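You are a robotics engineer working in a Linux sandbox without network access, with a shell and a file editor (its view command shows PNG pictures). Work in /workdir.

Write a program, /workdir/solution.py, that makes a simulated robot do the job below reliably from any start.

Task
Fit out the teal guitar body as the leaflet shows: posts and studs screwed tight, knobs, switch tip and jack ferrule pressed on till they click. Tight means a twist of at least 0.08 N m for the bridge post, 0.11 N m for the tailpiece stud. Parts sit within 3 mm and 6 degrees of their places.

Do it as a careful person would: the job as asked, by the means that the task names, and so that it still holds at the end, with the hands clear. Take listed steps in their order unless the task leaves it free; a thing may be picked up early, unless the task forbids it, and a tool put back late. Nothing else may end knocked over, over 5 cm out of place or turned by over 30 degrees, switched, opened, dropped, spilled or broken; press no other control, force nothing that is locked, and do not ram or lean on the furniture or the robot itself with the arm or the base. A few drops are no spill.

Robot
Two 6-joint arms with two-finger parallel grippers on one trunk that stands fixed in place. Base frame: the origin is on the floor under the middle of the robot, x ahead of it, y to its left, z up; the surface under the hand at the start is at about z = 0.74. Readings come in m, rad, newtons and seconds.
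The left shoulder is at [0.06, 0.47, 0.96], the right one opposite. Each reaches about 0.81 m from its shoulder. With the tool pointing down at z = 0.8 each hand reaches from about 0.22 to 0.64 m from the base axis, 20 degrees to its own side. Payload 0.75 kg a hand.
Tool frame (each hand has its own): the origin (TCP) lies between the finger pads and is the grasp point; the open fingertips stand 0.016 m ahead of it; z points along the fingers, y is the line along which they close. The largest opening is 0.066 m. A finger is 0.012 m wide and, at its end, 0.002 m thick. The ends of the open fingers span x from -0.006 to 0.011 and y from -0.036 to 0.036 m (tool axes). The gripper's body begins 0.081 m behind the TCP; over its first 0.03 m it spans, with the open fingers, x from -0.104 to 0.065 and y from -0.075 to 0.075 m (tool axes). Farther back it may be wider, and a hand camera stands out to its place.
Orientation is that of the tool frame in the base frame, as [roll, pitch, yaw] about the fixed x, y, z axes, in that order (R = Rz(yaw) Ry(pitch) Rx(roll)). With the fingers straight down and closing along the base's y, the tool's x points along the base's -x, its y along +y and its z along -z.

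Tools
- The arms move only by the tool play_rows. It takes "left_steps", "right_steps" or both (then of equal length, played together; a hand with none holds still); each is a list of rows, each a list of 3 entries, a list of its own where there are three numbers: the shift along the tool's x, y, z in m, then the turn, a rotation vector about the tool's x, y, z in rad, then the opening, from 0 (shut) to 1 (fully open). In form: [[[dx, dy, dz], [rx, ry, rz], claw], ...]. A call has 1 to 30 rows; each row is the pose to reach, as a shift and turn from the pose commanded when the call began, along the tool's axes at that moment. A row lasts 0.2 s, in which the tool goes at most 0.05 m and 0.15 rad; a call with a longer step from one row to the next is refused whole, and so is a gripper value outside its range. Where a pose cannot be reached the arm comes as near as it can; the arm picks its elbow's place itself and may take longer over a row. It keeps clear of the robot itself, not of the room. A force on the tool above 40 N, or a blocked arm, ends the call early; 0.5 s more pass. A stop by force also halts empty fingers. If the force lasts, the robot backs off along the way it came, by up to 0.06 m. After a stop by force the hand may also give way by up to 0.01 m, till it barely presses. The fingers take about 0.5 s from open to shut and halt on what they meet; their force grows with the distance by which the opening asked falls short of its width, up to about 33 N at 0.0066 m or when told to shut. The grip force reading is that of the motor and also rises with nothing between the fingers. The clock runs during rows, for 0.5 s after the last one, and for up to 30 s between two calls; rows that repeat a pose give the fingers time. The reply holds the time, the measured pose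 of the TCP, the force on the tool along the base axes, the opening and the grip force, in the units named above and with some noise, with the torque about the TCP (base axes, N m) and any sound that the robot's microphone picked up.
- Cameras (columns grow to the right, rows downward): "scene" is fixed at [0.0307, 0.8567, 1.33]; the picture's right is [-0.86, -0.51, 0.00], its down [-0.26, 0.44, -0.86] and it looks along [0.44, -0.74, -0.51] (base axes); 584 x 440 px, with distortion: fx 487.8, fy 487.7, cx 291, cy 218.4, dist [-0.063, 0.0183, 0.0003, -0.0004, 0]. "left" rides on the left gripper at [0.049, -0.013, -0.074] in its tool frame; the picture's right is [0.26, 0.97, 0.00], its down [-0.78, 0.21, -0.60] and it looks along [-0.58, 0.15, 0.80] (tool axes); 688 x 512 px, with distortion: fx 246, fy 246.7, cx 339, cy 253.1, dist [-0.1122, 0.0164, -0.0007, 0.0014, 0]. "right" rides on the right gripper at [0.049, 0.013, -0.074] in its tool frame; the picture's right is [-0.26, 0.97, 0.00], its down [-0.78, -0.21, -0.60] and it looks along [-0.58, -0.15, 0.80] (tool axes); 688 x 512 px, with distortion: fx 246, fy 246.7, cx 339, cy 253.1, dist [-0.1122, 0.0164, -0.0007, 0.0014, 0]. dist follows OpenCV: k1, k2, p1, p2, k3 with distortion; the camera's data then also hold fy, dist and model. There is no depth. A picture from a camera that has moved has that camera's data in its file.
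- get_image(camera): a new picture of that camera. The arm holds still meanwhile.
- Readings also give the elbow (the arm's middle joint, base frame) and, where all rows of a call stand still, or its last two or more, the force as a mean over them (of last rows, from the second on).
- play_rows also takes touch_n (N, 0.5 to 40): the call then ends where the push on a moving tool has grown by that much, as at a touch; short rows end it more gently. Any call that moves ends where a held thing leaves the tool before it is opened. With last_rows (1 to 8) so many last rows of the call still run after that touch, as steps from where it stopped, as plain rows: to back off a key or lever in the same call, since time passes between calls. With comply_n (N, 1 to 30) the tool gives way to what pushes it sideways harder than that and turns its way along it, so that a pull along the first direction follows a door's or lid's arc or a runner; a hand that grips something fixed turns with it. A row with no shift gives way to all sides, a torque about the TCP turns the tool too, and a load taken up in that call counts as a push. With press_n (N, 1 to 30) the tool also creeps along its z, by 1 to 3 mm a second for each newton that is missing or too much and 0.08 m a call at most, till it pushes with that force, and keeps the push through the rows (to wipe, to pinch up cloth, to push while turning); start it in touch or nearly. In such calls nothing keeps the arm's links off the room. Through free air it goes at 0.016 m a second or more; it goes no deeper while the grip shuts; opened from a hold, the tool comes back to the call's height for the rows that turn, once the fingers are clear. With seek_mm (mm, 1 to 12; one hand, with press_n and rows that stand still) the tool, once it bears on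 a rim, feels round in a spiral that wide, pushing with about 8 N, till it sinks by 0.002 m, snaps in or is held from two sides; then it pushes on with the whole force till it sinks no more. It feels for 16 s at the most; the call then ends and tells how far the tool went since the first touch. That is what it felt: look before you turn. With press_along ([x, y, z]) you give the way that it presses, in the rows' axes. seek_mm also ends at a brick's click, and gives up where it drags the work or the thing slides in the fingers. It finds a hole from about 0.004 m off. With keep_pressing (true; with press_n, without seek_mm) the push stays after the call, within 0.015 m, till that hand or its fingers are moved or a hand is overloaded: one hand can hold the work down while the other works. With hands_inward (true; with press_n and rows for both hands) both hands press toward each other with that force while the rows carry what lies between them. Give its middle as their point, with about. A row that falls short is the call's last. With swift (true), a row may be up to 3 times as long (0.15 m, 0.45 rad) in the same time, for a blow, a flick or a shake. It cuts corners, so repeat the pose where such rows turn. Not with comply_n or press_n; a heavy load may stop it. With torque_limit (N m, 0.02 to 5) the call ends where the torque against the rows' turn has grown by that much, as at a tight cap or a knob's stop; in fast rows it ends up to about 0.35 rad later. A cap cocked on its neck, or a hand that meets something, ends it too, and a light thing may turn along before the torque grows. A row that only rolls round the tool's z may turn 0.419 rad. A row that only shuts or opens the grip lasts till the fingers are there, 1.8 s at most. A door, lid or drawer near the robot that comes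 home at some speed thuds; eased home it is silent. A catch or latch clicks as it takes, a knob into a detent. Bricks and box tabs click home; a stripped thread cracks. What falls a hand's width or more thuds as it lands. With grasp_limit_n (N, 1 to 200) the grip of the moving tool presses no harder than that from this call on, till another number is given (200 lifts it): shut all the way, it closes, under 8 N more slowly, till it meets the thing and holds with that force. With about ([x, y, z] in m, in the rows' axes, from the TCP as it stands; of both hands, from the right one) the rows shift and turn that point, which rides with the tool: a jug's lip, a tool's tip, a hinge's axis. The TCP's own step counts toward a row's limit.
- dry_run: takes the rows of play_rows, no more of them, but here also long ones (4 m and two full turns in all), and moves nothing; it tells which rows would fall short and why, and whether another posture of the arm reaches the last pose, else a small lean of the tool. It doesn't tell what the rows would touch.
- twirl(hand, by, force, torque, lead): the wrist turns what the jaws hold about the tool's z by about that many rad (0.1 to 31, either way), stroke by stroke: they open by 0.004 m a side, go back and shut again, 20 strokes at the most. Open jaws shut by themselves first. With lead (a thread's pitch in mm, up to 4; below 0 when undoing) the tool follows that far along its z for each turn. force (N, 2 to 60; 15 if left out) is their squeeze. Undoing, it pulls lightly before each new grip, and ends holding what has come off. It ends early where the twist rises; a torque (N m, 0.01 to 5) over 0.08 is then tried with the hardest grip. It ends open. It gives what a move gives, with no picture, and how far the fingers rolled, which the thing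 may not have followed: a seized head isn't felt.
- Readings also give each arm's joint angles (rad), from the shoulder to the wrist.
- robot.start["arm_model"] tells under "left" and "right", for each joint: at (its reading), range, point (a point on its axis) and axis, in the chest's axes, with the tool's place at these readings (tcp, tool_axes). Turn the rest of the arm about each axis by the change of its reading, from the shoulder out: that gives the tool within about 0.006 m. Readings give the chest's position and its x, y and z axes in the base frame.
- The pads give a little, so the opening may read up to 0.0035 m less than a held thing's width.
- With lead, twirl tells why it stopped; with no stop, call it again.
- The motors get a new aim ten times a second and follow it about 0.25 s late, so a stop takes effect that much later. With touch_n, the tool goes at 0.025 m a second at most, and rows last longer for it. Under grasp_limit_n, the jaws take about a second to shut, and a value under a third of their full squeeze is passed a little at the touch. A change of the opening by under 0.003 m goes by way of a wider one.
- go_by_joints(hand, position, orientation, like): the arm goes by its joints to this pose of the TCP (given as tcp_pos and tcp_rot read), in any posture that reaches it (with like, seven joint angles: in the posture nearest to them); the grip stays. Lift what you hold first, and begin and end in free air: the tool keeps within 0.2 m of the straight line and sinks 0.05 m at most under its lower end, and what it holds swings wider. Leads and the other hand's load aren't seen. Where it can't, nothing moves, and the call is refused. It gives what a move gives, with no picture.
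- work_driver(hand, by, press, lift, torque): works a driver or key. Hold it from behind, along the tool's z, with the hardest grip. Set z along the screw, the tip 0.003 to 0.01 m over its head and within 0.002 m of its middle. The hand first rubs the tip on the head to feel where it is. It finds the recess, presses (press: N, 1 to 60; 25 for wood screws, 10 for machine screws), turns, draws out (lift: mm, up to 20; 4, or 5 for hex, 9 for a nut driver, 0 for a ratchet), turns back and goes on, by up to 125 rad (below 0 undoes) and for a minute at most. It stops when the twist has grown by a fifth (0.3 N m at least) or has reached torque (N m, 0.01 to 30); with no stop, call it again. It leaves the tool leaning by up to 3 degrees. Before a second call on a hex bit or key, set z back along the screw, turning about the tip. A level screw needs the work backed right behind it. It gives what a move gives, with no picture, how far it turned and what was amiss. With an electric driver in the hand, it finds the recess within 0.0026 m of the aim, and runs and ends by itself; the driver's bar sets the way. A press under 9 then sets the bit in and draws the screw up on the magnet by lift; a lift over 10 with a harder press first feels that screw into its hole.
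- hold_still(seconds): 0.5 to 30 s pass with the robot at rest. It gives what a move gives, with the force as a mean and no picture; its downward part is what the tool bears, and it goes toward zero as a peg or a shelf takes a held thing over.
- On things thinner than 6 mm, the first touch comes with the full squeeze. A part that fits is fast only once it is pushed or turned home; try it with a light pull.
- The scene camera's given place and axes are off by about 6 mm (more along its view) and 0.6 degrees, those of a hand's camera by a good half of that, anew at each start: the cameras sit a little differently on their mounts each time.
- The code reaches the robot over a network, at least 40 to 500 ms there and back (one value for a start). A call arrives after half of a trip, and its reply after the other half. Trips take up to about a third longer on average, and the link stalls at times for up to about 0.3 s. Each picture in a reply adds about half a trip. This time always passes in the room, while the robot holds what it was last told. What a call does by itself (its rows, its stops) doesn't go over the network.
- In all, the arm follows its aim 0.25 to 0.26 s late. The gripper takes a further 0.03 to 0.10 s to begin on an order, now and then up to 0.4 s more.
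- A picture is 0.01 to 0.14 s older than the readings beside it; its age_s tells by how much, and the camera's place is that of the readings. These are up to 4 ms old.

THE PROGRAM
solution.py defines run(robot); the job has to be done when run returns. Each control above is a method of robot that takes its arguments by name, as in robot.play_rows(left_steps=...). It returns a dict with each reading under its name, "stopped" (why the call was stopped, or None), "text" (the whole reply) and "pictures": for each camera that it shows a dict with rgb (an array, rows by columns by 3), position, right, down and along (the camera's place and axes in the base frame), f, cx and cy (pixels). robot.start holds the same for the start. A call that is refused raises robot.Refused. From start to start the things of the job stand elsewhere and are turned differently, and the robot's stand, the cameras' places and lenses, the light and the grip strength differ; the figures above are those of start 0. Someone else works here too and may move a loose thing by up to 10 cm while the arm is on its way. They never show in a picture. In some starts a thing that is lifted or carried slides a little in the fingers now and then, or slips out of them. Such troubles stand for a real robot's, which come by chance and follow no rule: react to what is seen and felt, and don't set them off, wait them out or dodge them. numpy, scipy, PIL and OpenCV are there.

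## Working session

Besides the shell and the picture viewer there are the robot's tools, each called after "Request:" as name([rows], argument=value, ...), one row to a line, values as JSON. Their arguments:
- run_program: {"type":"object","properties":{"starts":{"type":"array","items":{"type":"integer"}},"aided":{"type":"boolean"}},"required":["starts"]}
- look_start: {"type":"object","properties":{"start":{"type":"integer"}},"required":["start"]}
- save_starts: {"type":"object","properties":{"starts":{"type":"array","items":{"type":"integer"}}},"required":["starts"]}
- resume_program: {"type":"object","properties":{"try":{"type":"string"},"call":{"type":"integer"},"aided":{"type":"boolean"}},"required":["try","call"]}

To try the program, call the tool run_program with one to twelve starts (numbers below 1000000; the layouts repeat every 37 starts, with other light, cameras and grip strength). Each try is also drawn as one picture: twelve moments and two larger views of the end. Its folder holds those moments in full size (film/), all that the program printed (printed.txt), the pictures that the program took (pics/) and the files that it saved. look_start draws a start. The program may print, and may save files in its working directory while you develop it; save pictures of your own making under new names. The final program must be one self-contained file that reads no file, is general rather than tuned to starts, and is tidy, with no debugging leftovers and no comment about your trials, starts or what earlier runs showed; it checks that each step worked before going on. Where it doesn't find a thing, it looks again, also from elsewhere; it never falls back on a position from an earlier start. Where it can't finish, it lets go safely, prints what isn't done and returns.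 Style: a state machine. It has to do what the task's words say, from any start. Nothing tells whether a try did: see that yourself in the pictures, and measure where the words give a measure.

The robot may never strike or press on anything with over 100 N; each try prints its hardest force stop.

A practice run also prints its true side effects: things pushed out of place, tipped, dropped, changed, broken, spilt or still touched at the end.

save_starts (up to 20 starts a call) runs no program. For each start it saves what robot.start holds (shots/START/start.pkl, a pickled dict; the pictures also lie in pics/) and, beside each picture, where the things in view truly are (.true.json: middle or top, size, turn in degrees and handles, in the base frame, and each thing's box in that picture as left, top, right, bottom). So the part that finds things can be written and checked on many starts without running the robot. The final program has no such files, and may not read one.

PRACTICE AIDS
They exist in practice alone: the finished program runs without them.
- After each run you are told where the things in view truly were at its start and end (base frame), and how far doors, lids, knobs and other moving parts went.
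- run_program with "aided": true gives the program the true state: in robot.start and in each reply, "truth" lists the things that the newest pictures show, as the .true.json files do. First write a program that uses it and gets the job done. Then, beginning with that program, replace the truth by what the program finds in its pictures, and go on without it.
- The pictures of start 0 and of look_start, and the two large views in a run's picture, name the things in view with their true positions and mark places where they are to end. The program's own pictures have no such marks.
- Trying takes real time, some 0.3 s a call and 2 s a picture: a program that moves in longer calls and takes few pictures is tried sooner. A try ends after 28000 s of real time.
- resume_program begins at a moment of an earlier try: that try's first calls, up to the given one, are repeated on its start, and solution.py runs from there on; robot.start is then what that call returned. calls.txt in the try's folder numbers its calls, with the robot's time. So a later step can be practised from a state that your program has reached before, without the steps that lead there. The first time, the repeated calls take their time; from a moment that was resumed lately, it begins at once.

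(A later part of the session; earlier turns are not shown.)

Request:
run_program(starts=[51,88,53,90,56,93,40,77,45,41], aided=true)

```text
start 51: the program ran to its end; ended at 1475 s after 817 calls; force stops 0; side effects: none; picture: runs/026_start51/film.png
truly, at the start (base frame, m): neck pickup middle [0.283, -0.388, 0.752], turned -173.0 degrees; pickup ring middle [0.493, -0.418, 0.744], turned -147.0 degrees; bridge pickup middle [0.382, -0.335, 0.752], turned 97.0 degrees; pickup ring middle [0.689, -0.533, 0.744], turned 156.0 degrees; guitar bridge middle [0.734, -0.334, 0.746], turned 55.0 degrees; tailpiece middle [0.483, -0.58, 0.746], turned -142.0 degrees; white pickguard middle [0.572, 0.251, 0.758], turned -95.0 degrees; switch washer middle [0.502, 0.314, 0.757], turned -95.0 degrees; bridge post middle [0.387, -0.459, 0.754], turned -127.0 degrees; tailpiece stud middle [0.697, -0.398, 0.755], turned -158.0 degrees; bridge post middle [0.344, -0.523, 0.754], turned -9.0 degrees; tailpiece stud middle [0.556, -0.529, 0.755], turned -7.0 degrees; volume knob middle [0.409, 0.243, 0.747], turned -119.0 degrees; volume knob middle [0.654, 0.186, 0.747], turned -177.0 degrees; tone knob middle [0.295, 0.281, 0.747], turned 13.0 degrees; tone knob middle [0.32, 0.426, 0.747], turned -47.0 degrees
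truly, at the end (base frame, m): neck pickup middle [0.283, -0.388, 0.752], turned -173.0 degrees; pickup ring middle [0.493, -0.418, 0.744], turned -147.0 degrees; bridge pickup middle [0.382, -0.335, 0.752], turned 97.0 degrees; pickup ring middle [0.689, -0.533, 0.744], turned 156.0 degrees; guitar bridge middle [0.734, -0.334, 0.746], turned 55.0 degrees; tailpiece middle [0.462, 0.023, 0.79], turned 90.0 degrees; white pickguard middle [0.572, 0.251, 0.758], turned -95.0 degrees; switch washer middle [0.502, 0.314, 0.757], turned -95.0 degrees; bridge post middle [0.499, -0.024, 0.788], turned -174.0 degrees; tailpiece stud middle [0.503, 0.024, 0.788], turned -151.0 degrees; bridge post middle [0.425, -0.024, 0.788], turned 59.0 degrees; tailpiece stud middle [0.421, 0.024, 0.788], turned 12.0 degrees; volume knob middle [0.409, 0.243, 0.747], turned -119.0 degrees; volume knob middle [0.654, 0.186, 0.747], turned -177.0 degrees; tone knob middle [0.295, 0.281, 0.747], turned 13.0 degrees; tone knob middle [0.32, 0.426, 0.747], turned -47.0 degrees
calls 817 pics 39 sim 1475 wall 1615 cpu 85 mem 293 left []

start 88: the program ran to its end; ended at 1366 s after 738 calls; force stops 0; side effects: none; picture: runs/026_start88/film.png
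truly, at the start (base frame, m): neck pickup middle [0.283, -0.388, 0.752], turned -173.0 degrees; pickup ring middle [0.493, -0.418, 0.744], turned -147.0 degrees; bridge pickup middle [0.382, -0.335, 0.752], turned 97.0 degrees; pickup ring middle [0.689, -0.533, 0.744], turned 156.0 degrees; guitar bridge middle [0.734, -0.334, 0.746], turned 55.0 degrees; tailpiece middle [0.483, -0.58, 0.746], turned -142.0 degrees; white pickguard middle [0.572, 0.251, 0.758], turned -95.0 degrees; switch washer middle [0.502, 0.314, 0.757], turned -95.0 degrees; bridge post middle [0.387, -0.459, 0.754], turned -127.0 degrees; tailpiece stud middle [0.697, -0.398, 0.755], turned -158.0 degrees; bridge post middle [0.344, -0.523, 0.754], turned -9.0 degrees; tailpiece stud middle [0.556, -0.529, 0.755], turned -7.0 degrees; volume knob middle [0.409, 0.243, 0.747], turned -119.0 degrees; volume knob middle [0.654, 0.186, 0.747], turned -177.0 degrees; tone knob middle [0.295, 0.281, 0.747], turned 13.0 degrees; tone knob middle [0.32, 0.426, 0.747], turned -47.0 degrees
truly, at the end (base frame, m): neck pickup middle [0.283, -0.388, 0.752], turned -173.0 degrees; pickup ring middle [0.493, -0.418, 0.744], turned -147.0 degrees; bridge pickup middle [0.382, -0.335, 0.752], turned 97.0 degrees; pickup ring middle [0.689, -0.533, 0.744], turned 156.0 degrees; guitar bridge middle [0.734, -0.334, 0.746], turned 55.0 degrees; tailpiece middle [0.46, 0.027, 0.79], turned 90.0 degrees; white pickguard middle [0.572, 0.251, 0.758], turned -95.0 degrees; switch washer middle [0.502, 0.314, 0.757], turned -95.0 degrees; bridge post middle [0.498, -0.022, 0.788], turned -173.0 degrees; tailpiece stud middle [0.502, 0.026, 0.788], turned -116.0 degrees; bridge post middle [0.424, -0.022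, 0.788], turned -27.0 degrees; tailpiece stud middle [0.42, 0.026, 0.788], turned 60.0 degrees; volume knob middle [0.409, 0.243, 0.747], turned -119.0 degrees; volume knob middle [0.654, 0.186, 0.747], turned -177.0 degrees; tone knob middle [0.295, 0.281, 0.747], turned 13.0 degrees; tone knob middle [0.32, 0.426, 0.747], turned -47.0 degrees
calls 738 pics 58 sim 1366 wall 1664 cpu 149 mem 290 left []

start 53: the program ran to its end; ended at 1290 s after 683 calls; force stops 0; side effects: none; picture: runs/026_start53/film.png
truly, at the start (base frame, m): neck pickup middle [0.346, -0.401, 0.752], turned -139.0 degrees; pickup ring middle [0.377, -0.553, 0.744], turned -165.0 degrees; bridge pickup middle [0.635, -0.375, 0.752], turned 159.0 degrees; pickup ring middle [0.492, -0.428, 0.744], turned 85.0 degrees; guitar bridge middle [0.414, -0.37, 0.746], turned 178.0 degrees; tailpiece middle [0.515, -0.599, 0.746], turned 62.0 degrees; white pickguard middle [0.58, 0.298, 0.758], turned -91.0 degrees; switch washer middle [0.505, 0.354, 0.757], turned -91.0 degrees; bridge post middle [0.323, -0.325, 0.754], turned 38.0 degrees; tailpiece stud middle [0.312, -0.473, 0.755], turned 59.0 degrees; bridge post middle [0.517, -0.502, 0.754], turned 115.0 degrees; tailpiece stud middle [0.376, -0.328, 0.755], turned -109.0 degrees; volume knob middle [0.753, 0.312, 0.747], turned -126.0 degrees; volume knob middle [0.415, 0.355, 0.747], turned 2.0 degrees; tone knob middle [0.41, 0.176, 0.747], turned 132.0 degrees; tone knob middle [0.354, 0.439, 0.747], turned 31.0 degrees
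truly, at the end (base frame, m): neck pickup middle [0.346, -0.401, 0.752], turned -139.0 degrees; pickup ring middle [0.377, -0.553, 0.744], turned -165.0 degrees; bridge pickup middle [0.635, -0.375, 0.752], turned 159.0 degrees; pickup ring middle [0.492, -0.428, 0.744], turned 85.0 degrees; guitar bridge middle [0.414, -0.37, 0.746], turned 178.0 degrees; tailpiece middle [0.46, 0.026, 0.79], turned -89.0 degrees; white pickguard middle [0.58, 0.298, 0.758], turned -91.0 degrees; switch washer middle [0.505, 0.354, 0.757], turned -91.0 degrees; bridge post middle [0.498, -0.022, 0.788], turned 151.0 degrees; tailpiece stud middle [0.42, 0.026, 0.788], turned -148.0 degrees; bridge post middle [0.424, -0.022, 0.788], turned 169.0 degrees; tailpiece stud middle [0.502, 0.026, 0.788], turned 32.0 degrees; volume knob middle [0.753, 0.312, 0.747], turned -126.0 degrees; volume knob middle [0.415, 0.355, 0.747], turned 2.0 degrees; tone knob middle [0.41, 0.176, 0.747], turned 132.0 degrees; tone knob middle [0.354, 0.439, 0.747], turned 31.0 degrees
calls 683 pics 58 sim 1290 wall 1546 cpu 138 mem 290 left []

start 90: the program ran to its end; ended at 1428 s after 796 calls; force stops 0; side effects: none; picture: runs/026_start90/film.png
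truly, at the start (base frame, m): neck pickup middle [0.346, -0.401, 0.752], turned -139.0 degrees; pickup ring middle [0.377, -0.553, 0.744], turned -165.0 degrees; bridge pickup middle [0.635, -0.375, 0.752], turned 159.0 degrees; pickup ring middle [0.492, -0.428, 0.744], turned 85.0 degrees; guitar bridge middle [0.414, -0.37, 0.746], turned 178.0 degrees; tailpiece middle [0.515, -0.599, 0.746], turned 62.0 degrees; white pickguard middle [0.58, 0.298, 0.758], turned -91.0 degrees; switch washer middle [0.505, 0.354, 0.757], turned -91.0 degrees; bridge post middle [0.323, -0.325, 0.754], turned 38.0 degrees; tailpiece stud middle [0.312, -0.473, 0.755], turned 59.0 degrees; bridge post middle [0.517, -0.502, 0.754], turned 115.0 degrees; tailpiece stud middle [0.376, -0.328, 0.755], turned -109.0 degrees; volume knob middle [0.753, 0.312, 0.747], turned -126.0 degrees; volume knob middle [0.415, 0.355, 0.747], turned 2.0 degrees; tone knob middle [0.41, 0.176, 0.747], turned 132.0 degrees; tone knob middle [0.354, 0.439, 0.747], turned 31.0 degrees
truly, at the end (base frame, m): neck pickup middle [0.346, -0.401, 0.752], turned -139.0 degrees; pickup ring middle [0.377, -0.553, 0.744], turned -165.0 degrees; bridge pickup middle [0.635, -0.375, 0.752], turned 159.0 degrees; pickup ring middle [0.492, -0.428, 0.744], turned 85.0 degrees; guitar bridge middle [0.414, -0.37, 0.746], turned 178.0 degrees; tailpiece middle [0.46, 0.026, 0.79], turned -89.0 degrees; white pickguard middle [0.58, 0.298, 0.758], turned -91.0 degrees; switch washer middle [0.505, 0.354, 0.757], turned -91.0 degrees; bridge post middle [0.498, -0.021, 0.788], turned 157.0 degrees; tailpiece stud middle [0.419, 0.026, 0.788], turned -117.0 degrees; bridge post middle [0.424, -0.022, 0.788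], turned 170.0 degrees; tailpiece stud middle [0.501, 0.027, 0.788], turned -135.0 degrees; volume knob middle [0.753, 0.312, 0.747], turned -126.0 degrees; volume knob middle [0.415, 0.355, 0.747], turned 2.0 degrees; tone knob middle [0.41, 0.176, 0.747], turned 132.0 degrees; tone knob middle [0.354, 0.439, 0.747], turned 31.0 degrees
calls 796 pics 54 sim 1428 wall 1661 cpu 128 mem 289 left []

start 56: the program ran to its end; ended at 1084 s after 613 calls; force stops 0; side effects: none; picture: runs/026_start56/film.png
truly, at the start (base frame, m): neck pickup middle [0.355, -0.291, 0.752], turned -99.0 degrees; pickup ring middle [0.746, -0.353, 0.744], turned -146.0 degrees; bridge pickup middle [0.372, -0.394, 0.752], turned 110.0 degrees; pickup ring middle [0.342, -0.502, 0.744], turned -62.0 degrees; guitar bridge middle [0.266, -0.435, 0.746], turned 178.0 degrees; tailpiece middle [0.492, -0.409, 0.746], turned 116.0 degrees; white pickguard middle [0.568, 0.336, 0.758], turned -91.0 degrees; switch washer middle [0.494, 0.393, 0.757], turned -91.0 degrees; bridge post middle [0.443, -0.299, 0.754], turned -95.0 degrees; tailpiece stud middle [0.285, -0.3, 0.755], turned 168.0 degrees; bridge post middle [0.695, -0.18, 0.754], turned 116.0 degrees; tailpiece stud middle [0.425, -0.536, 0.755], turned 39.0 degrees; volume knob middle [0.648, 0.275, 0.747], turned 78.0 degrees; volume knob middle [0.304, 0.263, 0.747], turned -177.0 degrees; tone knob middle [0.392, 0.265, 0.747], turned -42.0 degrees; tone knob middle [0.37, 0.416, 0.747], turned -38.0 degrees
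truly, at the end (base frame, m): neck pickup middle [0.355, -0.291, 0.752], turned -99.0 degrees; pickup ring middle [0.746, -0.353, 0.744], turned -146.0 degrees; bridge pickup middle [0.372, -0.4, 0.752], turned 101.0 degrees; pickup ring middle [0.342, -0.502, 0.744], turned -62.0 degrees; guitar bridge middle [0.266, -0.435, 0.746], turned 178.0 degrees; tailpiece middle [0.461, 0.077, 0.79], turned -90.0 degrees; white pickguard middle [0.568, 0.336, 0.758], turned -91.0 degrees; switch washer middle [0.494, 0.393, 0.757], turned -91.0 degrees; bridge post middle [0.424, 0.029, 0.788], turned -14.0 degrees; tailpiece stud middle [0.502, 0.077, 0.788], turned -132.0 degrees; bridge post middle [0.498, 0.029, 0.788], turned 117.0 degrees; tailpiece stud middle [0.42, 0.077, 0.788], turned 126.0 degrees; volume knob middle [0.648, 0.275, 0.747], turned 78.0 degrees; volume knob middle [0.304, 0.263, 0.747], turned -177.0 degrees; tone knob middle [0.392, 0.265, 0.747], turned -42.0 degrees; tone knob middle [0.37, 0.416, 0.747], turned -38.0 degrees
calls 613 pics 51 sim 1084 wall 1470 cpu 112 mem 290 left []

start 93: the program ran to its end; ended at 1220 s after 636 calls; force stops 0; side effects: none; picture: runs/026_start93/film.png
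truly, at the start (base frame, m): neck pickup middle [0.355, -0.291, 0.752], turned -99.0 degrees; pickup ring middle [0.746, -0.353, 0.744], turned -146.0 degrees; bridge pickup middle [0.371, -0.394, 0.752], turned 110.0 degrees; pickup ring middle [0.342, -0.502, 0.744], turned -63.0 degrees; guitar bridge middle [0.266, -0.435, 0.746], turned 178.0 degrees; tailpiece middle [0.492, -0.409, 0.746], turned 116.0 degrees; white pickguard middle [0.568, 0.336, 0.758], turned -91.0 degrees; switch washer middle [0.494, 0.393, 0.757], turned -91.0 degrees; bridge post middle [0.443, -0.299, 0.754], turned -95.0 degrees; tailpiece stud middle [0.285, -0.3, 0.755], turned 168.0 degrees; bridge post middle [0.695, -0.18, 0.754], turned 116.0 degrees; tailpiece stud middle [0.425, -0.536, 0.755], turned 39.0 degrees; volume knob middle [0.648, 0.275, 0.747], turned 78.0 degrees; volume knob middle [0.304, 0.263, 0.747], turned -177.0 degrees; tone knob middle [0.392, 0.265, 0.747], turned -42.0 degrees; tone knob middle [0.37, 0.416, 0.747], turned -38.0 degrees
truly, at the end (base frame, m): neck pickup middle [0.355, -0.291, 0.752], turned -99.0 degrees; pickup ring middle [0.746, -0.353, 0.744], turned -146.0 degrees; bridge pickup middle [0.371, -0.394, 0.752], turned 110.0 degrees; pickup ring middle [0.342, -0.502, 0.744], turned -63.0 degrees; guitar bridge middle [0.266, -0.435, 0.746], turned 178.0 degrees; tailpiece middle [0.462, 0.076, 0.79], turned -90.0 degrees; white pickguard middle [0.568, 0.336, 0.758], turned -91.0 degrees; switch washer middle [0.494, 0.393, 0.757], turned -91.0 degrees; bridge post middle [0.426, 0.028, 0.788], turned -29.0 degrees; tailpiece stud middle [0.504, 0.075, 0.788], turned -115.0 degrees; bridge post middle [0.5, 0.027, 0.788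], turned 108.0 degrees; tailpiece stud middle [0.422, 0.076, 0.788], turned 143.0 degrees; volume knob middle [0.648, 0.275, 0.747], turned 78.0 degrees; volume knob middle [0.304, 0.263, 0.747], turned -177.0 degrees; tone knob middle [0.392, 0.265, 0.747], turned -42.0 degrees; tone knob middle [0.37, 0.416, 0.747], turned -38.0 degrees
calls 636 pics 71 sim 1220 wall 1557 cpu 200 mem 286 left []

start 40: the program ran to its end; ended at 993 s after 553 calls; force stops 0; side effects: none; picture: runs/026_start40/film.png
truly, at the start (base frame, m): neck pickup middle [0.365, -0.327, 0.752], turned 101.0 degrees; pickup ring middle [0.681, -0.279, 0.744], turned 86.0 degrees; bridge pickup middle [0.379, -0.526, 0.752], turned 79.0 degrees; pickup ring middle [0.476, -0.39, 0.744], turned 104.0 degrees; guitar bridge middle [0.347, -0.436, 0.746], turned 55.0 degrees; tailpiece middle [0.522, -0.511, 0.746], turned -141.0 degrees; white pickguard middle [0.576, 0.306, 0.758], turned -89.0 degrees; switch washer middle [0.499, 0.359, 0.757], turned -89.0 degrees; bridge post middle [0.637, -0.332, 0.754], turned -84.0 degrees; tailpiece stud middle [0.729, -0.455, 0.755], turned -171.0 degrees; bridge post middle [0.521, -0.288, 0.754], turned 129.0 degrees; tailpiece stud middle [0.449, -0.303, 0.755], turned -88.0 degrees; volume knob middle [0.313, 0.228, 0.747], turned 102.0 degrees; volume knob middle [0.361, 0.295, 0.747], turned 141.0 degrees; tone knob middle [0.406, 0.293, 0.747], turned 172.0 degrees; tone knob middle [0.374, 0.346, 0.747], turned -26.0 degrees
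truly, at the end (base frame, m): neck pickup middle [0.365, -0.327, 0.752], turned 101.0 degrees; pickup ring middle [0.681, -0.279, 0.744], turned 86.0 degrees; bridge pickup middle [0.379, -0.526, 0.752], turned 79.0 degrees; pickup ring middle [0.476, -0.39, 0.744], turned 104.0 degrees; guitar bridge middle [0.347, -0.436, 0.746], turned 55.0 degrees; tailpiece middle [0.462, 0.075, 0.79], turned 90.0 degrees; bridge post middle [0.425, 0.028, 0.788], turned -97.0 degrees; tailpiece stud middle [0.421, 0.076, 0.788], turned -136.0 degrees; bridge post middle [0.499, 0.028, 0.788], turned 132.0 degrees; tailpiece stud middle [0.503, 0.076, 0.788], turned -37.0 degrees; volume knob middle [0.313, 0.228, 0.747], turned 102.0 degrees; volume knob middle [0.361, 0.295, 0.747], turned 141.0 degrees; tone knob middle [0.406, 0.293, 0.747], turned 172.0 degrees; tone knob middle [0.374, 0.346, 0.747], turned -26.0 degrees; jack ferrule middle [0.413, 0.253, 0.75], turned -5.0 degrees; trim board middle [0.54, 0.305, 0.751], turned -89.0 degrees
calls 553 pics 46 sim 993 wall 1237 cpu 87 mem 293 left []

start 77: the program ran to its end; ended at 1190 s after 577 calls; force stops 0; side effects: none; picture: runs/026_start77/film.png
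truly, at the start (base frame, m): neck pickup middle [0.365, -0.327, 0.752], turned 101.0 degrees; pickup ring middle [0.681, -0.279, 0.744], turned 86.0 degrees; bridge pickup middle [0.379, -0.526, 0.752], turned 79.0 degrees; pickup ring middle [0.476, -0.39, 0.744], turned 104.0 degrees; guitar bridge middle [0.347, -0.436, 0.746], turned 55.0 degrees; tailpiece middle [0.522, -0.511, 0.746], turned -141.0 degrees; white pickguard middle [0.576, 0.306, 0.758], turned -89.0 degrees; switch washer middle [0.499, 0.359, 0.757], turned -89.0 degrees; bridge post middle [0.637, -0.332, 0.754], turned -84.0 degrees; tailpiece stud middle [0.729, -0.455, 0.755], turned -171.0 degrees; bridge post middle [0.521, -0.288, 0.754], turned 129.0 degrees; tailpiece stud middle [0.449, -0.303, 0.755], turned -88.0 degrees; volume knob middle [0.313, 0.228, 0.747], turned 102.0 degrees; volume knob middle [0.361, 0.295, 0.747], turned 141.0 degrees; tone knob middle [0.406, 0.293, 0.747], turned 172.0 degrees; tone knob middle [0.374, 0.346, 0.747], turned -26.0 degrees
truly, at the end (base frame, m): neck pickup middle [0.365, -0.327, 0.752], turned 101.0 degrees; pickup ring middle [0.75, -0.298, 0.744], turned 97.0 degrees; bridge pickup middle [0.379, -0.526, 0.752], turned 79.0 degrees; pickup ring middle [0.476, -0.39, 0.744], turned 104.0 degrees; guitar bridge middle [0.347, -0.436, 0.746], turned 55.0 degrees; tailpiece middle [0.46, 0.077, 0.79], turned 91.0 degrees; white pickguard middle [0.576, 0.306, 0.758], turned -89.0 degrees; bridge post middle [0.424, 0.029, 0.788], turned -52.0 degrees; tailpiece stud middle [0.42, 0.076, 0.788], turned -148.0 degrees; bridge post middle [0.498, 0.029, 0.788], turned 134.0 degrees; tailpiece stud middle [0.502, 0.077, 0.788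], turned -38.0 degrees; volume knob middle [0.313, 0.228, 0.747], turned 102.0 degrees; volume knob middle [0.361, 0.295, 0.747], turned 141.0 degrees; tone knob middle [0.406, 0.293, 0.747], turned 172.0 degrees; tone knob middle [0.374, 0.346, 0.747], turned -26.0 degrees; jack ferrule middle [0.413, 0.253, 0.75], turned -5.0 degrees
calls 577 pics 59 sim 1190 wall 1566 cpu 155 mem 293 left []

start 45: the program ran to its end; ended at 1426 s after 738 calls; force stops 0; side effects: none; picture: runs/026_start45/film.png
truly, at the start (base frame, m): neck pickup middle [0.32, -0.287, 0.752], turned 83.0 degrees; pickup ring middle [0.478, -0.294, 0.744], turned -79.0 degrees; bridge pickup middle [0.346, -0.373, 0.752], turned 40.0 degrees; pickup ring middle [0.364, -0.53, 0.744], turned -120.0 degrees; guitar bridge middle [0.344, -0.443, 0.746], turned -83.0 degrees; tailpiece middle [0.625, -0.539, 0.746], turned -37.0 degrees; white pickguard middle [0.573, 0.325, 0.758], turned -90.0 degrees; switch washer middle [0.498, 0.38, 0.757], turned -90.0 degrees; bridge post middle [0.449, -0.445, 0.754], turned 1.0 degrees; tailpiece stud middle [0.518, -0.508, 0.755], turned 180.0 degrees; bridge post middle [0.513, -0.404, 0.754], turned 34.0 degrees; tailpiece stud middle [0.339, -0.522, 0.757], turned 105.0 degrees; volume knob middle [0.398, 0.297, 0.747], turned 52.0 degrees; volume knob middle [0.418, 0.359, 0.747], turned -102.0 degrees; tone knob middle [0.544, 0.457, 0.747], turned -20.0 degrees; tone knob middle [0.316, 0.393, 0.747], turned 114.0 degrees
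truly, at the end (base frame, m): neck pickup middle [0.32, -0.287, 0.752], turned 83.0 degrees; pickup ring middle [0.478, -0.294, 0.744], turned -79.0 degrees; bridge pickup middle [0.346, -0.373, 0.752], turned 40.0 degrees; pickup ring middle [0.364, -0.53, 0.744], turned -122.0 degrees; guitar bridge middle [0.344, -0.443, 0.746], turned -83.0 degrees; tailpiece middle [0.46, 0.075, 0.79], turned 90.0 degrees; white pickguard middle [0.573, 0.325, 0.758], turned -90.0 degrees; bridge post middle [0.424, 0.028, 0.788], turned 0.0 degrees; tailpiece stud middle [0.502, 0.077, 0.788], turned -102.0 degrees; bridge post middle [0.498, 0.028, 0.788], turned 9.0 degrees; tailpiece stud middle [0.42, 0.076, 0.788], turned -44.0 degrees; volume knob middle [0.398, 0.297, 0.747], turned 52.0 degrees; tone knob middle [0.544, 0.457, 0.747], turned -20.0 degrees; tone knob middle [0.316, 0.393, 0.747], turned 114.0 degrees; trim board middle [0.538, 0.325, 0.751], turned -90.0 degrees; stud block middle [0.573, -0.365, 0.749], turned -90.0 degrees
calls 738 pics 87 sim 1426 wall 1859 cpu 288 mem 289 left []

start 41: the program ran to its end; ended at 894 s after 412 calls; force stops 0; side effects: none; picture: runs/026_start41/film.png
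truly, at the start (base frame, m): neck pickup middle [0.344, -0.262, 0.752], turned 166.0 degrees; pickup ring middle [0.72, -0.304, 0.744], turned -125.0 degrees; bridge pickup middle [0.326, -0.396, 0.752], turned -4.0 degrees; pickup ring middle [0.46, -0.322, 0.744], turned -179.0 degrees; guitar bridge middle [0.444, -0.424, 0.746], turned -40.0 degrees; tailpiece middle [0.657, -0.432, 0.746], turned -90.0 degrees; white pickguard middle [0.568, 0.344, 0.758], turned -91.0 degrees; switch washer middle [0.494, 0.401, 0.757], turned -91.0 degrees; bridge post middle [0.284, -0.223, 0.754], turned -4.0 degrees; tailpiece stud middle [0.521, -0.248, 0.755], turned 97.0 degrees; bridge post middle [0.281, -0.276, 0.754], turned 26.0 degrees; tailpiece stud middle [0.512, -0.379, 0.755], turned -120.0 degrees; volume knob middle [0.311, 0.295, 0.747], turned -23.0 degrees; volume knob middle [0.35, 0.517, 0.747], turned -33.0 degrees; tone knob middle [0.524, 0.518, 0.747], turned 56.0 degrees; tone knob middle [0.276, 0.437, 0.747], turned 140.0 degrees
truly, at the end (base frame, m): neck pickup middle [0.344, -0.262, 0.752], turned 166.0 degrees; pickup ring middle [0.72, -0.304, 0.744], turned -125.0 degrees; bridge pickup middle [0.326, -0.396, 0.752], turned -4.0 degrees; pickup ring middle [0.46, -0.322, 0.744], turned -179.0 degrees; guitar bridge middle [0.444, -0.424, 0.746], turned -40.0 degrees; tailpiece middle [0.461, 0.127, 0.79], turned 90.0 degrees; white pickguard middle [0.568, 0.344, 0.758], turned -91.0 degrees; switch washer middle [0.494, 0.401, 0.757], turned -91.0 degrees; bridge post middle [0.499, 0.079, 0.788], turned -10.0 degrees; tailpiece stud middle [0.502, 0.127, 0.788], turned 164.0 degrees; bridge post middle [0.425, 0.079, 0.788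], turned 120.0 degrees; tailpiece stud middle [0.42, 0.127, 0.788], turned -44.0 degrees; volume knob middle [0.311, 0.295, 0.747], turned -23.0 degrees; volume knob middle [0.35, 0.517, 0.747], turned -33.0 degrees; tone knob middle [0.524, 0.518, 0.747], turned 56.0 degrees; tone knob middle [0.276, 0.437, 0.747], turned 140.0 degrees
calls 412 pics 49 sim 894 wall 1191 cpu 85 mem 289 left []
```

```bash
cd /workdir/dev; ls; ls /workdir/runs | tail -30; df -h /workdir | tail -1; wc -l src/*.py; python3 t8.py '026*' | tail -50
```

```text
arm1.py
arm2.py
arm3.py
ba0.py
ba1.py
body1.py
body2.py
body3.py
bodypar.pkl
bodyviews.pkl
bodyviews2.pkl
build.py
cal1.py
col1.py
common.py
crops.py
det1.py
det2.py
devlog.py
dims.py
drops.py
e1.py
e2.py
e3.py
e4.py
ed.py
fing.py
fing2.py
fx1.py
jl.py
kin.py
lag1.py
lag2.py
lf1.py
lib0.py
o.sh
off.py
old
parts0.py
parts1.py
parts2.py
parts3.py
parts4.py
parts5.py
parts6.py
plan1.py
poses005.pkl
pv.py
q.py
quiet.py
r.sh
s.py
src
sw1.py
t1.py
t10.py
t11.py
t12.py
t13.py
t14.py
t15.py
t16.py
t17.py
t18.py
t19.py
t2.py
t3.py
t4.py
t5.py
t6.py
t7.py
t8.py
t9.py
truth.pkl
truth2.pkl
util.py
v.py
views.pkl
vis0.py
x0.py
x1.py
x2.py
x3.py
y1.py
y2.py
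y20.py
y21.py
y22.py
y23.py
y3.py
y4.py
023_start16
023_start17
023_start18
023_start19
023_start20
023_start21
023_start22
023_start23
023_start52
024_start17
025_start38
025_start40
025_start41
025_start46
025_start48
025_start51
025_start53
025_start54
025_start55
025_start56
026_start40
026_start41
026_start45
026_start51
026_start53
026_start56
026_start77
026_start88
026_start90
026_start93
/dev/vda        252G  6.4G   75G   8% /
   161 src/a_kin.py
   301 src/b_vis.py
   187 src/c_body.py
   339 src/d_parts.py
   254 src/e_arm.py
   203 src/f_bench.py
   182 src/g_plan.py
   627 src/h_job.py
  2254 total
026_start40
  post l lean13: [7!+85 F17] [13 +10 F18] [7!+0 F18] [12 +3 F18] [7!+1 F18] [11!+5 F21]
  post l lean5: [7 +97 F19] [7 +97 F19] [7!+17 F18] [12!+11 F22] [12!+0 F22]
  stud l lean7: [7 +96 F19] [7!+62 F18] [16!+4 F33] [16!+1 F32]
  stud l lean5: [7 +96 F19] [7!+34 F21] [16!+5 F33] [16!+1 F32]
026_start41
  post l lean5: [7 +97 F19] [7!+89 F19] [13!+9 F21] [13!+2 F21]
  post l lean2: [7 +97 F19] [7!+26 F19] [12!+8 F22] [12!+0 F22]
  stud l lean3: [7 +95 F18] [7!+32 F18] [16!+7 F33] [16!+1 F32]
  stud l lean3: [7 +96 F20] [7!+19 F19] [15!+4 F33] [15!+2 F32]
026_start45
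  post l lean11: [7 +60 F19] [7 +60 F19] [7 +60 F19] [7 +59 F19] [7!+17 F19] [13!+3 F25] [13!+0 F25]
  post l lean4: [7 +98 F19] [7!+48 F19] [13 +14 F25] [7!+1 F19] [12!+0 F24] [12!-1 F24]
  stud l lean5: r!-26 [7 +95 F20] [7!+68 F20] [16!+3 F25] [16!+1 F25]
  stud l lean4: [7 +94 F19] [7!+34 F19] [16!+4 F25] [16!+1 F25]
026_start51
  post r lean13: [7 +75 F17] [7 +81 F19] [7!+12 F17] [13!+4 F24] [13!+0 F23]
  post r lean2: [7 +96 F19] [7!+19 F18] [12!+10 F24] [12!+0 F24]
  stud l lean13: [7 +66 F17] [7 +72 F18] [7 +77 F19] [7!+14 F17] [16 +3 F24] [7!+0 F18] [15 +1 F23] [7!+0 F23] [14 +2 F24] [7!+0 F19] [16 +1 F24] [7!+0 F17] [15 +1 F24] [7!+0 F18] [16!+0 F24] [16 +1 F24] [7!+0 F17] [16 +1 F23] [7!+0 F17] [16 +0 F23] [7!+0 F19] [15 +1 F23] [7!+0 F17] [14 +0 F23] [7!+0 F17] [13 +1 F23]
  stud l lean2: [7 +97 F19] [7!+46 F19] [16!+1 F24] [16!+0 F23]
026_start53
  post r lean12: [7 +59 F19] [7 +61 F19] [7 +59 F19] [7!+50 F18] [13!+6 F18] [13!+3 F22]
  post r lean2: [7 +97 F18] [7!+17 F20] [12!+6 F20] [12!+2 F18]
  stud l lean13: [7 +74 F20] [7 +78 F18] [7 +72 F19] [7!+14 F19] [16!+5 F32] [16!+1 F32]
  stud l lean2: [7 +96 F19] [7!+48 F18] [16!+8 F33] [16!+0 F33]
026_start56
  post l lean11: [7 +44 F18] [7 +74 F19] [7 +63 F18] [7 +65 F17] [7!+13 F19] [12 +7 F18] [7!+1 F18] [11 +0 F18] [7!+0 F17] [10!+0 F20]
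  post l lean4: [7 +98 F18] [7 +94 F19] [7 +96 F19] [7 +96 F18] [7!+38 F19] [13!+12 F22] [13!+0 F18]
  stud l lean6: [7 +97 F19] [7!+30 F21] [16!+9 F32] [16!+2 F32]
  stud l lean4: [7 +95 F21] [7!+40 F20] [16!+4 F33] [16!+1 F33]
026_start77
  post l lean13: [7 +92 F19] [7!+34 F19] [12!+3 F26] [12!+3 F26]
  post l lean5: [7 +96 F20] [7!+35 F19] [13!+5 F26] [13!+4 F26]
  stud l lean7: [7 +95 F20] [7!+60 F21] [16!+6 F26] [16!+1 F25]
  stud l lean5: [7 +95 F22] [7!+28 F20] [15!+4 F25] [15!+0 F26]
026_start88
  post r lean13: [7 +73 F19] [7 +84 F18] [7!+15 F18] [13 +6 F18] [7!+1 F20] [13 +0 F18] [7!+0 F19] [13!+0 F19] [13!+0 F19]
  post r lean2: [7 +97 F19] [7!+20 F19] [12!+12 F21] [12!+0 F21]
  stud l lean13: [7 +82 F18] [7 +72 F21] [7 +79 F19] [7 +63 F20] [7!+40 F19] [16!+7 F33] [16!+2 F32]
  stud l lean2: [7 +94 F20] [7 +95 F20] [7 +96 F20] [7 +98 F18] [7!+44 F19] [16!+7 F33] [16!+0 F32]
026_start90
  post r lean12: [7 +60 F18] [7 +60 F19] [7 +60 F19] [7!+45 F18] [13!+4 F24] [13!+3 F24]
  post r lean2: [7 +98 F18] [7!+36 F19] [13!+11 F24] [13!+0 F24]
  stud l lean13: [7 +75 F17] [7 +76 F18] [7!+55 F24] [16 +4 F24] [7!+1 F17] [16 +1 F24] [7!+1 F23] [16 +1 F24] [7!+0 F17] [16 +1 F23] [7!+0 F17] [16 +1 F23] [7!+0 F18] [16 +1 F24] [7!+0 F17] [15 +0 F24] [7!+0 F18] [14 +1 F24] [7!+0 F19] [13 +1 F23]
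  stud l lean2: [7 +96 F19] [7!+39 F18] [16!+3 F23] [16!+1 F23]
026_start93
  post l lean11: [7 +61 F18] [7 +61 F18] [7 +57 F18] [7 +61 F17] [7!+27 F18] [13!+9 F23] [13!+0 F24]
  post l lean5: [7 +98 F19] [7!+42 F19] [13!+14 F23] [13!+0 F23]
  stud l lean6: [7 +99 F20] [7!+19 F20] [15!+7 F24] [15!+0 F24]
  stud l lean4: [7 +97 F19] [7!+14 F19] [16 +3 F24] [7!+0 F19] [15 +1 F23] [7!+0 F20] [14!+1 F24]
```

```bash
cd /workdir/dev; python3 t17.py '026*' | tail -50; cat build.py
```

```text
026_start40 0  l sh 1.02 el 0.754 lean 12 strokes 21 miss 0 sinks  52 rms 1.8  final: n 21 mean 1.6 max 4.7
026_start40 1  l sh 0.95 el 0.894 lean  2 strokes 10 miss 0 sinks  17 rms 1.9  final: n 6 mean 1.2 max 3.2
026_start40 3  l sh 0.97 el 0.806 lean  5 strokes 11 miss 0 sinks  34 rms 1.9  final: n 10 mean 1.5 max 4.8
026_start40 4  l sh 0.77 el 1.194 lean  2 strokes 11 miss 0 sinks  20 rms 1.9  final: n 6 mean -0.1 max 1.6
026_start41 0  l sh 0.99 el 0.820 lean  5 strokes  9 miss 0 sinks  24 rms 2.1  final: n 7 mean 1.0 max 3.5
026_start41 1  l sh 0.80 el 1.197 lean  3 strokes  9 miss 0 sinks  10 rms 1.4  final: n 4 mean -0.2 max 0.9
026_start41 3  l sh 0.87 el 1.016 lean  2 strokes 11 miss 0 sinks  12 rms 2.5  final: n 4 mean 0.2 max 1.0
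026_start41 4  l sh 0.65 el 1.429 lean  3 strokes 11 miss 0 sinks   6 rms 1.5  final: n 3 mean 1.1 max 1.8
026_start45 0  l sh 1.03 el 0.742 lean 11 strokes 27 miss 0 sinks  80 rms 1.2  final: n 18 mean 0.7 max 2.8
026_start45 1  l sh 0.98 el 0.840 lean -1 strokes 11 miss 0 sinks  18 rms 2.5  final: n 6 mean -0.1 max 0.8
026_start45 3  l sh 0.98 el 0.792 lean  4 strokes 12 miss 1 sinks  22 rms 1.8  final: n 7 mean 0.3 max 2.6
026_start45 4  l sh 0.81 el 1.129 lean -2 strokes 11 miss 0 sinks  14 rms 1.8  final: n 5 mean -0.2 max 1.3
026_start51 0  r sh 1.03 el 0.740 lean 13 strokes 21 miss 0 sinks  74 rms 1.7  final: n 22 mean 0.8 max 4.3
026_start51 1  r sh 0.98 el 0.843 lean  2 strokes  9 miss 0 sinks  10 rms 2.1  final: n 4 mean 1.4 max 3.8
026_start51 3  l sh 1.02 el 0.731 lean 14 strokes 53 miss 0 sinks 166 rms 1.8  final: n 51 mean 1.5 max 5.0
026_start51 4  l sh 0.96 el 0.848 lean  2 strokes 11 miss 0 sinks  22 rms 2.2  final: n 6 mean -0.2 max 1.6
026_start53 0  r sh 1.06 el 0.704 lean 12 strokes 26 miss 0 sinks  56 rms 1.2  final: n 18 mean 1.3 max 2.9
026_start53 1  r sh 1.00 el 0.805 lean  0 strokes  9 miss 0 sinks   5 rms 2.4  final: n 2 mean 0.7 max 1.3
026_start53 3  l sh 1.02 el 0.721 lean 13 strokes 32 miss 0 sinks  73 rms 1.8  final: n 27 mean 1.4 max 4.6
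026_start53 4  l sh 0.95 el 0.850 lean  2 strokes 11 miss 0 sinks  10 rms 1.3  final: n 5 mean 0.2 max 1.2
026_start56 0  l sh 1.03 el 0.757 lean 11 strokes 28 miss 0 sinks 129 rms 1.0  final: n 30 mean 0.8 max 2.3
026_start56 1  l sh 0.97 el 0.853 lean -1 strokes 12 miss 0 sinks   8 rms 1.7  final: n 5 mean 0.0 max 0.7
026_start56 3  l sh 0.98 el 0.805 lean  3 strokes 11 miss 0 sinks  13 rms 1.9  final: n 6 mean 0.5 max 2.1
026_start56 4  l sh 0.80 el 1.150 lean -2 strokes 11 miss 0 sinks   4 rms 1.4  final: n 2 mean -0.2 max 1.1
026_start77 0  l sh 1.02 el 0.757 lean 12 strokes 19 miss 0 sinks  45 rms 1.8  final: n 15 mean 0.4 max 5.2
026_start77 1  l sh 0.95 el 0.892 lean  2 strokes  9 miss 0 sinks  13 rms 1.7  final: n 5 mean -0.5 max 0.0
026_start77 3  l sh 0.97 el 0.803 lean  5 strokes 11 miss 0 sinks  21 rms 2.0  final: n 6 mean 1.8 max 3.0
026_start77 4  l sh 0.77 el 1.204 lean  2 strokes 11 miss 0 sinks  10 rms 1.8  final: n 4 mean -0.1 max 1.1
026_start88 0  r sh 1.04 el 0.735 lean 14 strokes 26 miss 0 sinks  53 rms 1.3  final: n 19 mean 1.0 max 4.5
026_start88 1  r sh 0.98 el 0.838 lean  3 strokes  9 miss 0 sinks  13 rms 2.3  final: n 3 mean 1.7 max 3.1
026_start88 3  l sh 1.03 el 0.707 lean 13 strokes 34 miss 0 sinks  74 rms 2.4  final: n 25 mean 2.0 max 4.7
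026_start88 4  l sh 0.95 el 0.865 lean  2 strokes 14 miss 0 sinks  26 rms 1.7  final: n 10 mean 0.6 max 2.4
026_start90 0  r sh 1.06 el 0.707 lean 12 strokes 26 miss 0 sinks  40 rms 1.5  final: n 15 mean 1.3 max 5.5
026_start90 1  r sh 1.00 el 0.805 lean  0 strokes  9 miss 0 sinks  10 rms 2.0  final: n 4 mean -0.3 max 1.3
026_start90 3  l sh 1.03 el 0.700 lean 13 strokes 46 miss 0 sinks 147 rms 1.8  final: n 44 mean 1.3 max 3.5
026_start90 4  l sh 0.95 el 0.846 lean  2 strokes 11 miss 0 sinks   5 rms 1.8  final: n 2 mean -0.6 max -0.4
026_start93 0  l sh 1.03 el 0.752 lean 11 strokes 25 miss 0 sinks  46 rms 1.4  final: n 19 mean 1.4 max 4.2
026_start93 1  l sh 0.98 el 0.843 lean -1 strokes  9 miss 0 sinks  23 rms 1.7  final: n 7 mean 0.8 max 1.8
026_start93 3  l sh 0.98 el 0.792 lean  4 strokes 11 miss 0 sinks  20 rms 1.6  final: n 8 mean 0.4 max 4.4
026_start93 4  l sh 0.81 el 1.134 lean -2 strokes 14 miss 0 sinks  10 rms 1.3  final: n 5 mean 0.0 max 0.9
import sys,glob,pickle,base64
# usage: build.py [extra.py ...] [run:call]   |  build.py final
src=''.join(open(f).read() for f in sorted(glob.glob('/workdir/dev/src/*.py')))
if sys.argv[1:]!=['final']:
    src+=open('/workdir/dev/devlog.py').read()
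    for a in sys.argv[1:]:
        if ':' in a:
            r,c=a.split(':'); S=pickle.load(open(f'/workdir/runs/{r}/snaps.pkl','rb')); print('resume at',S[int(c)][0])
            src+='RESUME = %r\n'%base64.b64encode(pickle.dumps((int(c),*S[int(c)])))
        else: src+=open(a).read()
open('/workdir/solution.py','w').write(src); compile(src,'solution.py','exec')
```

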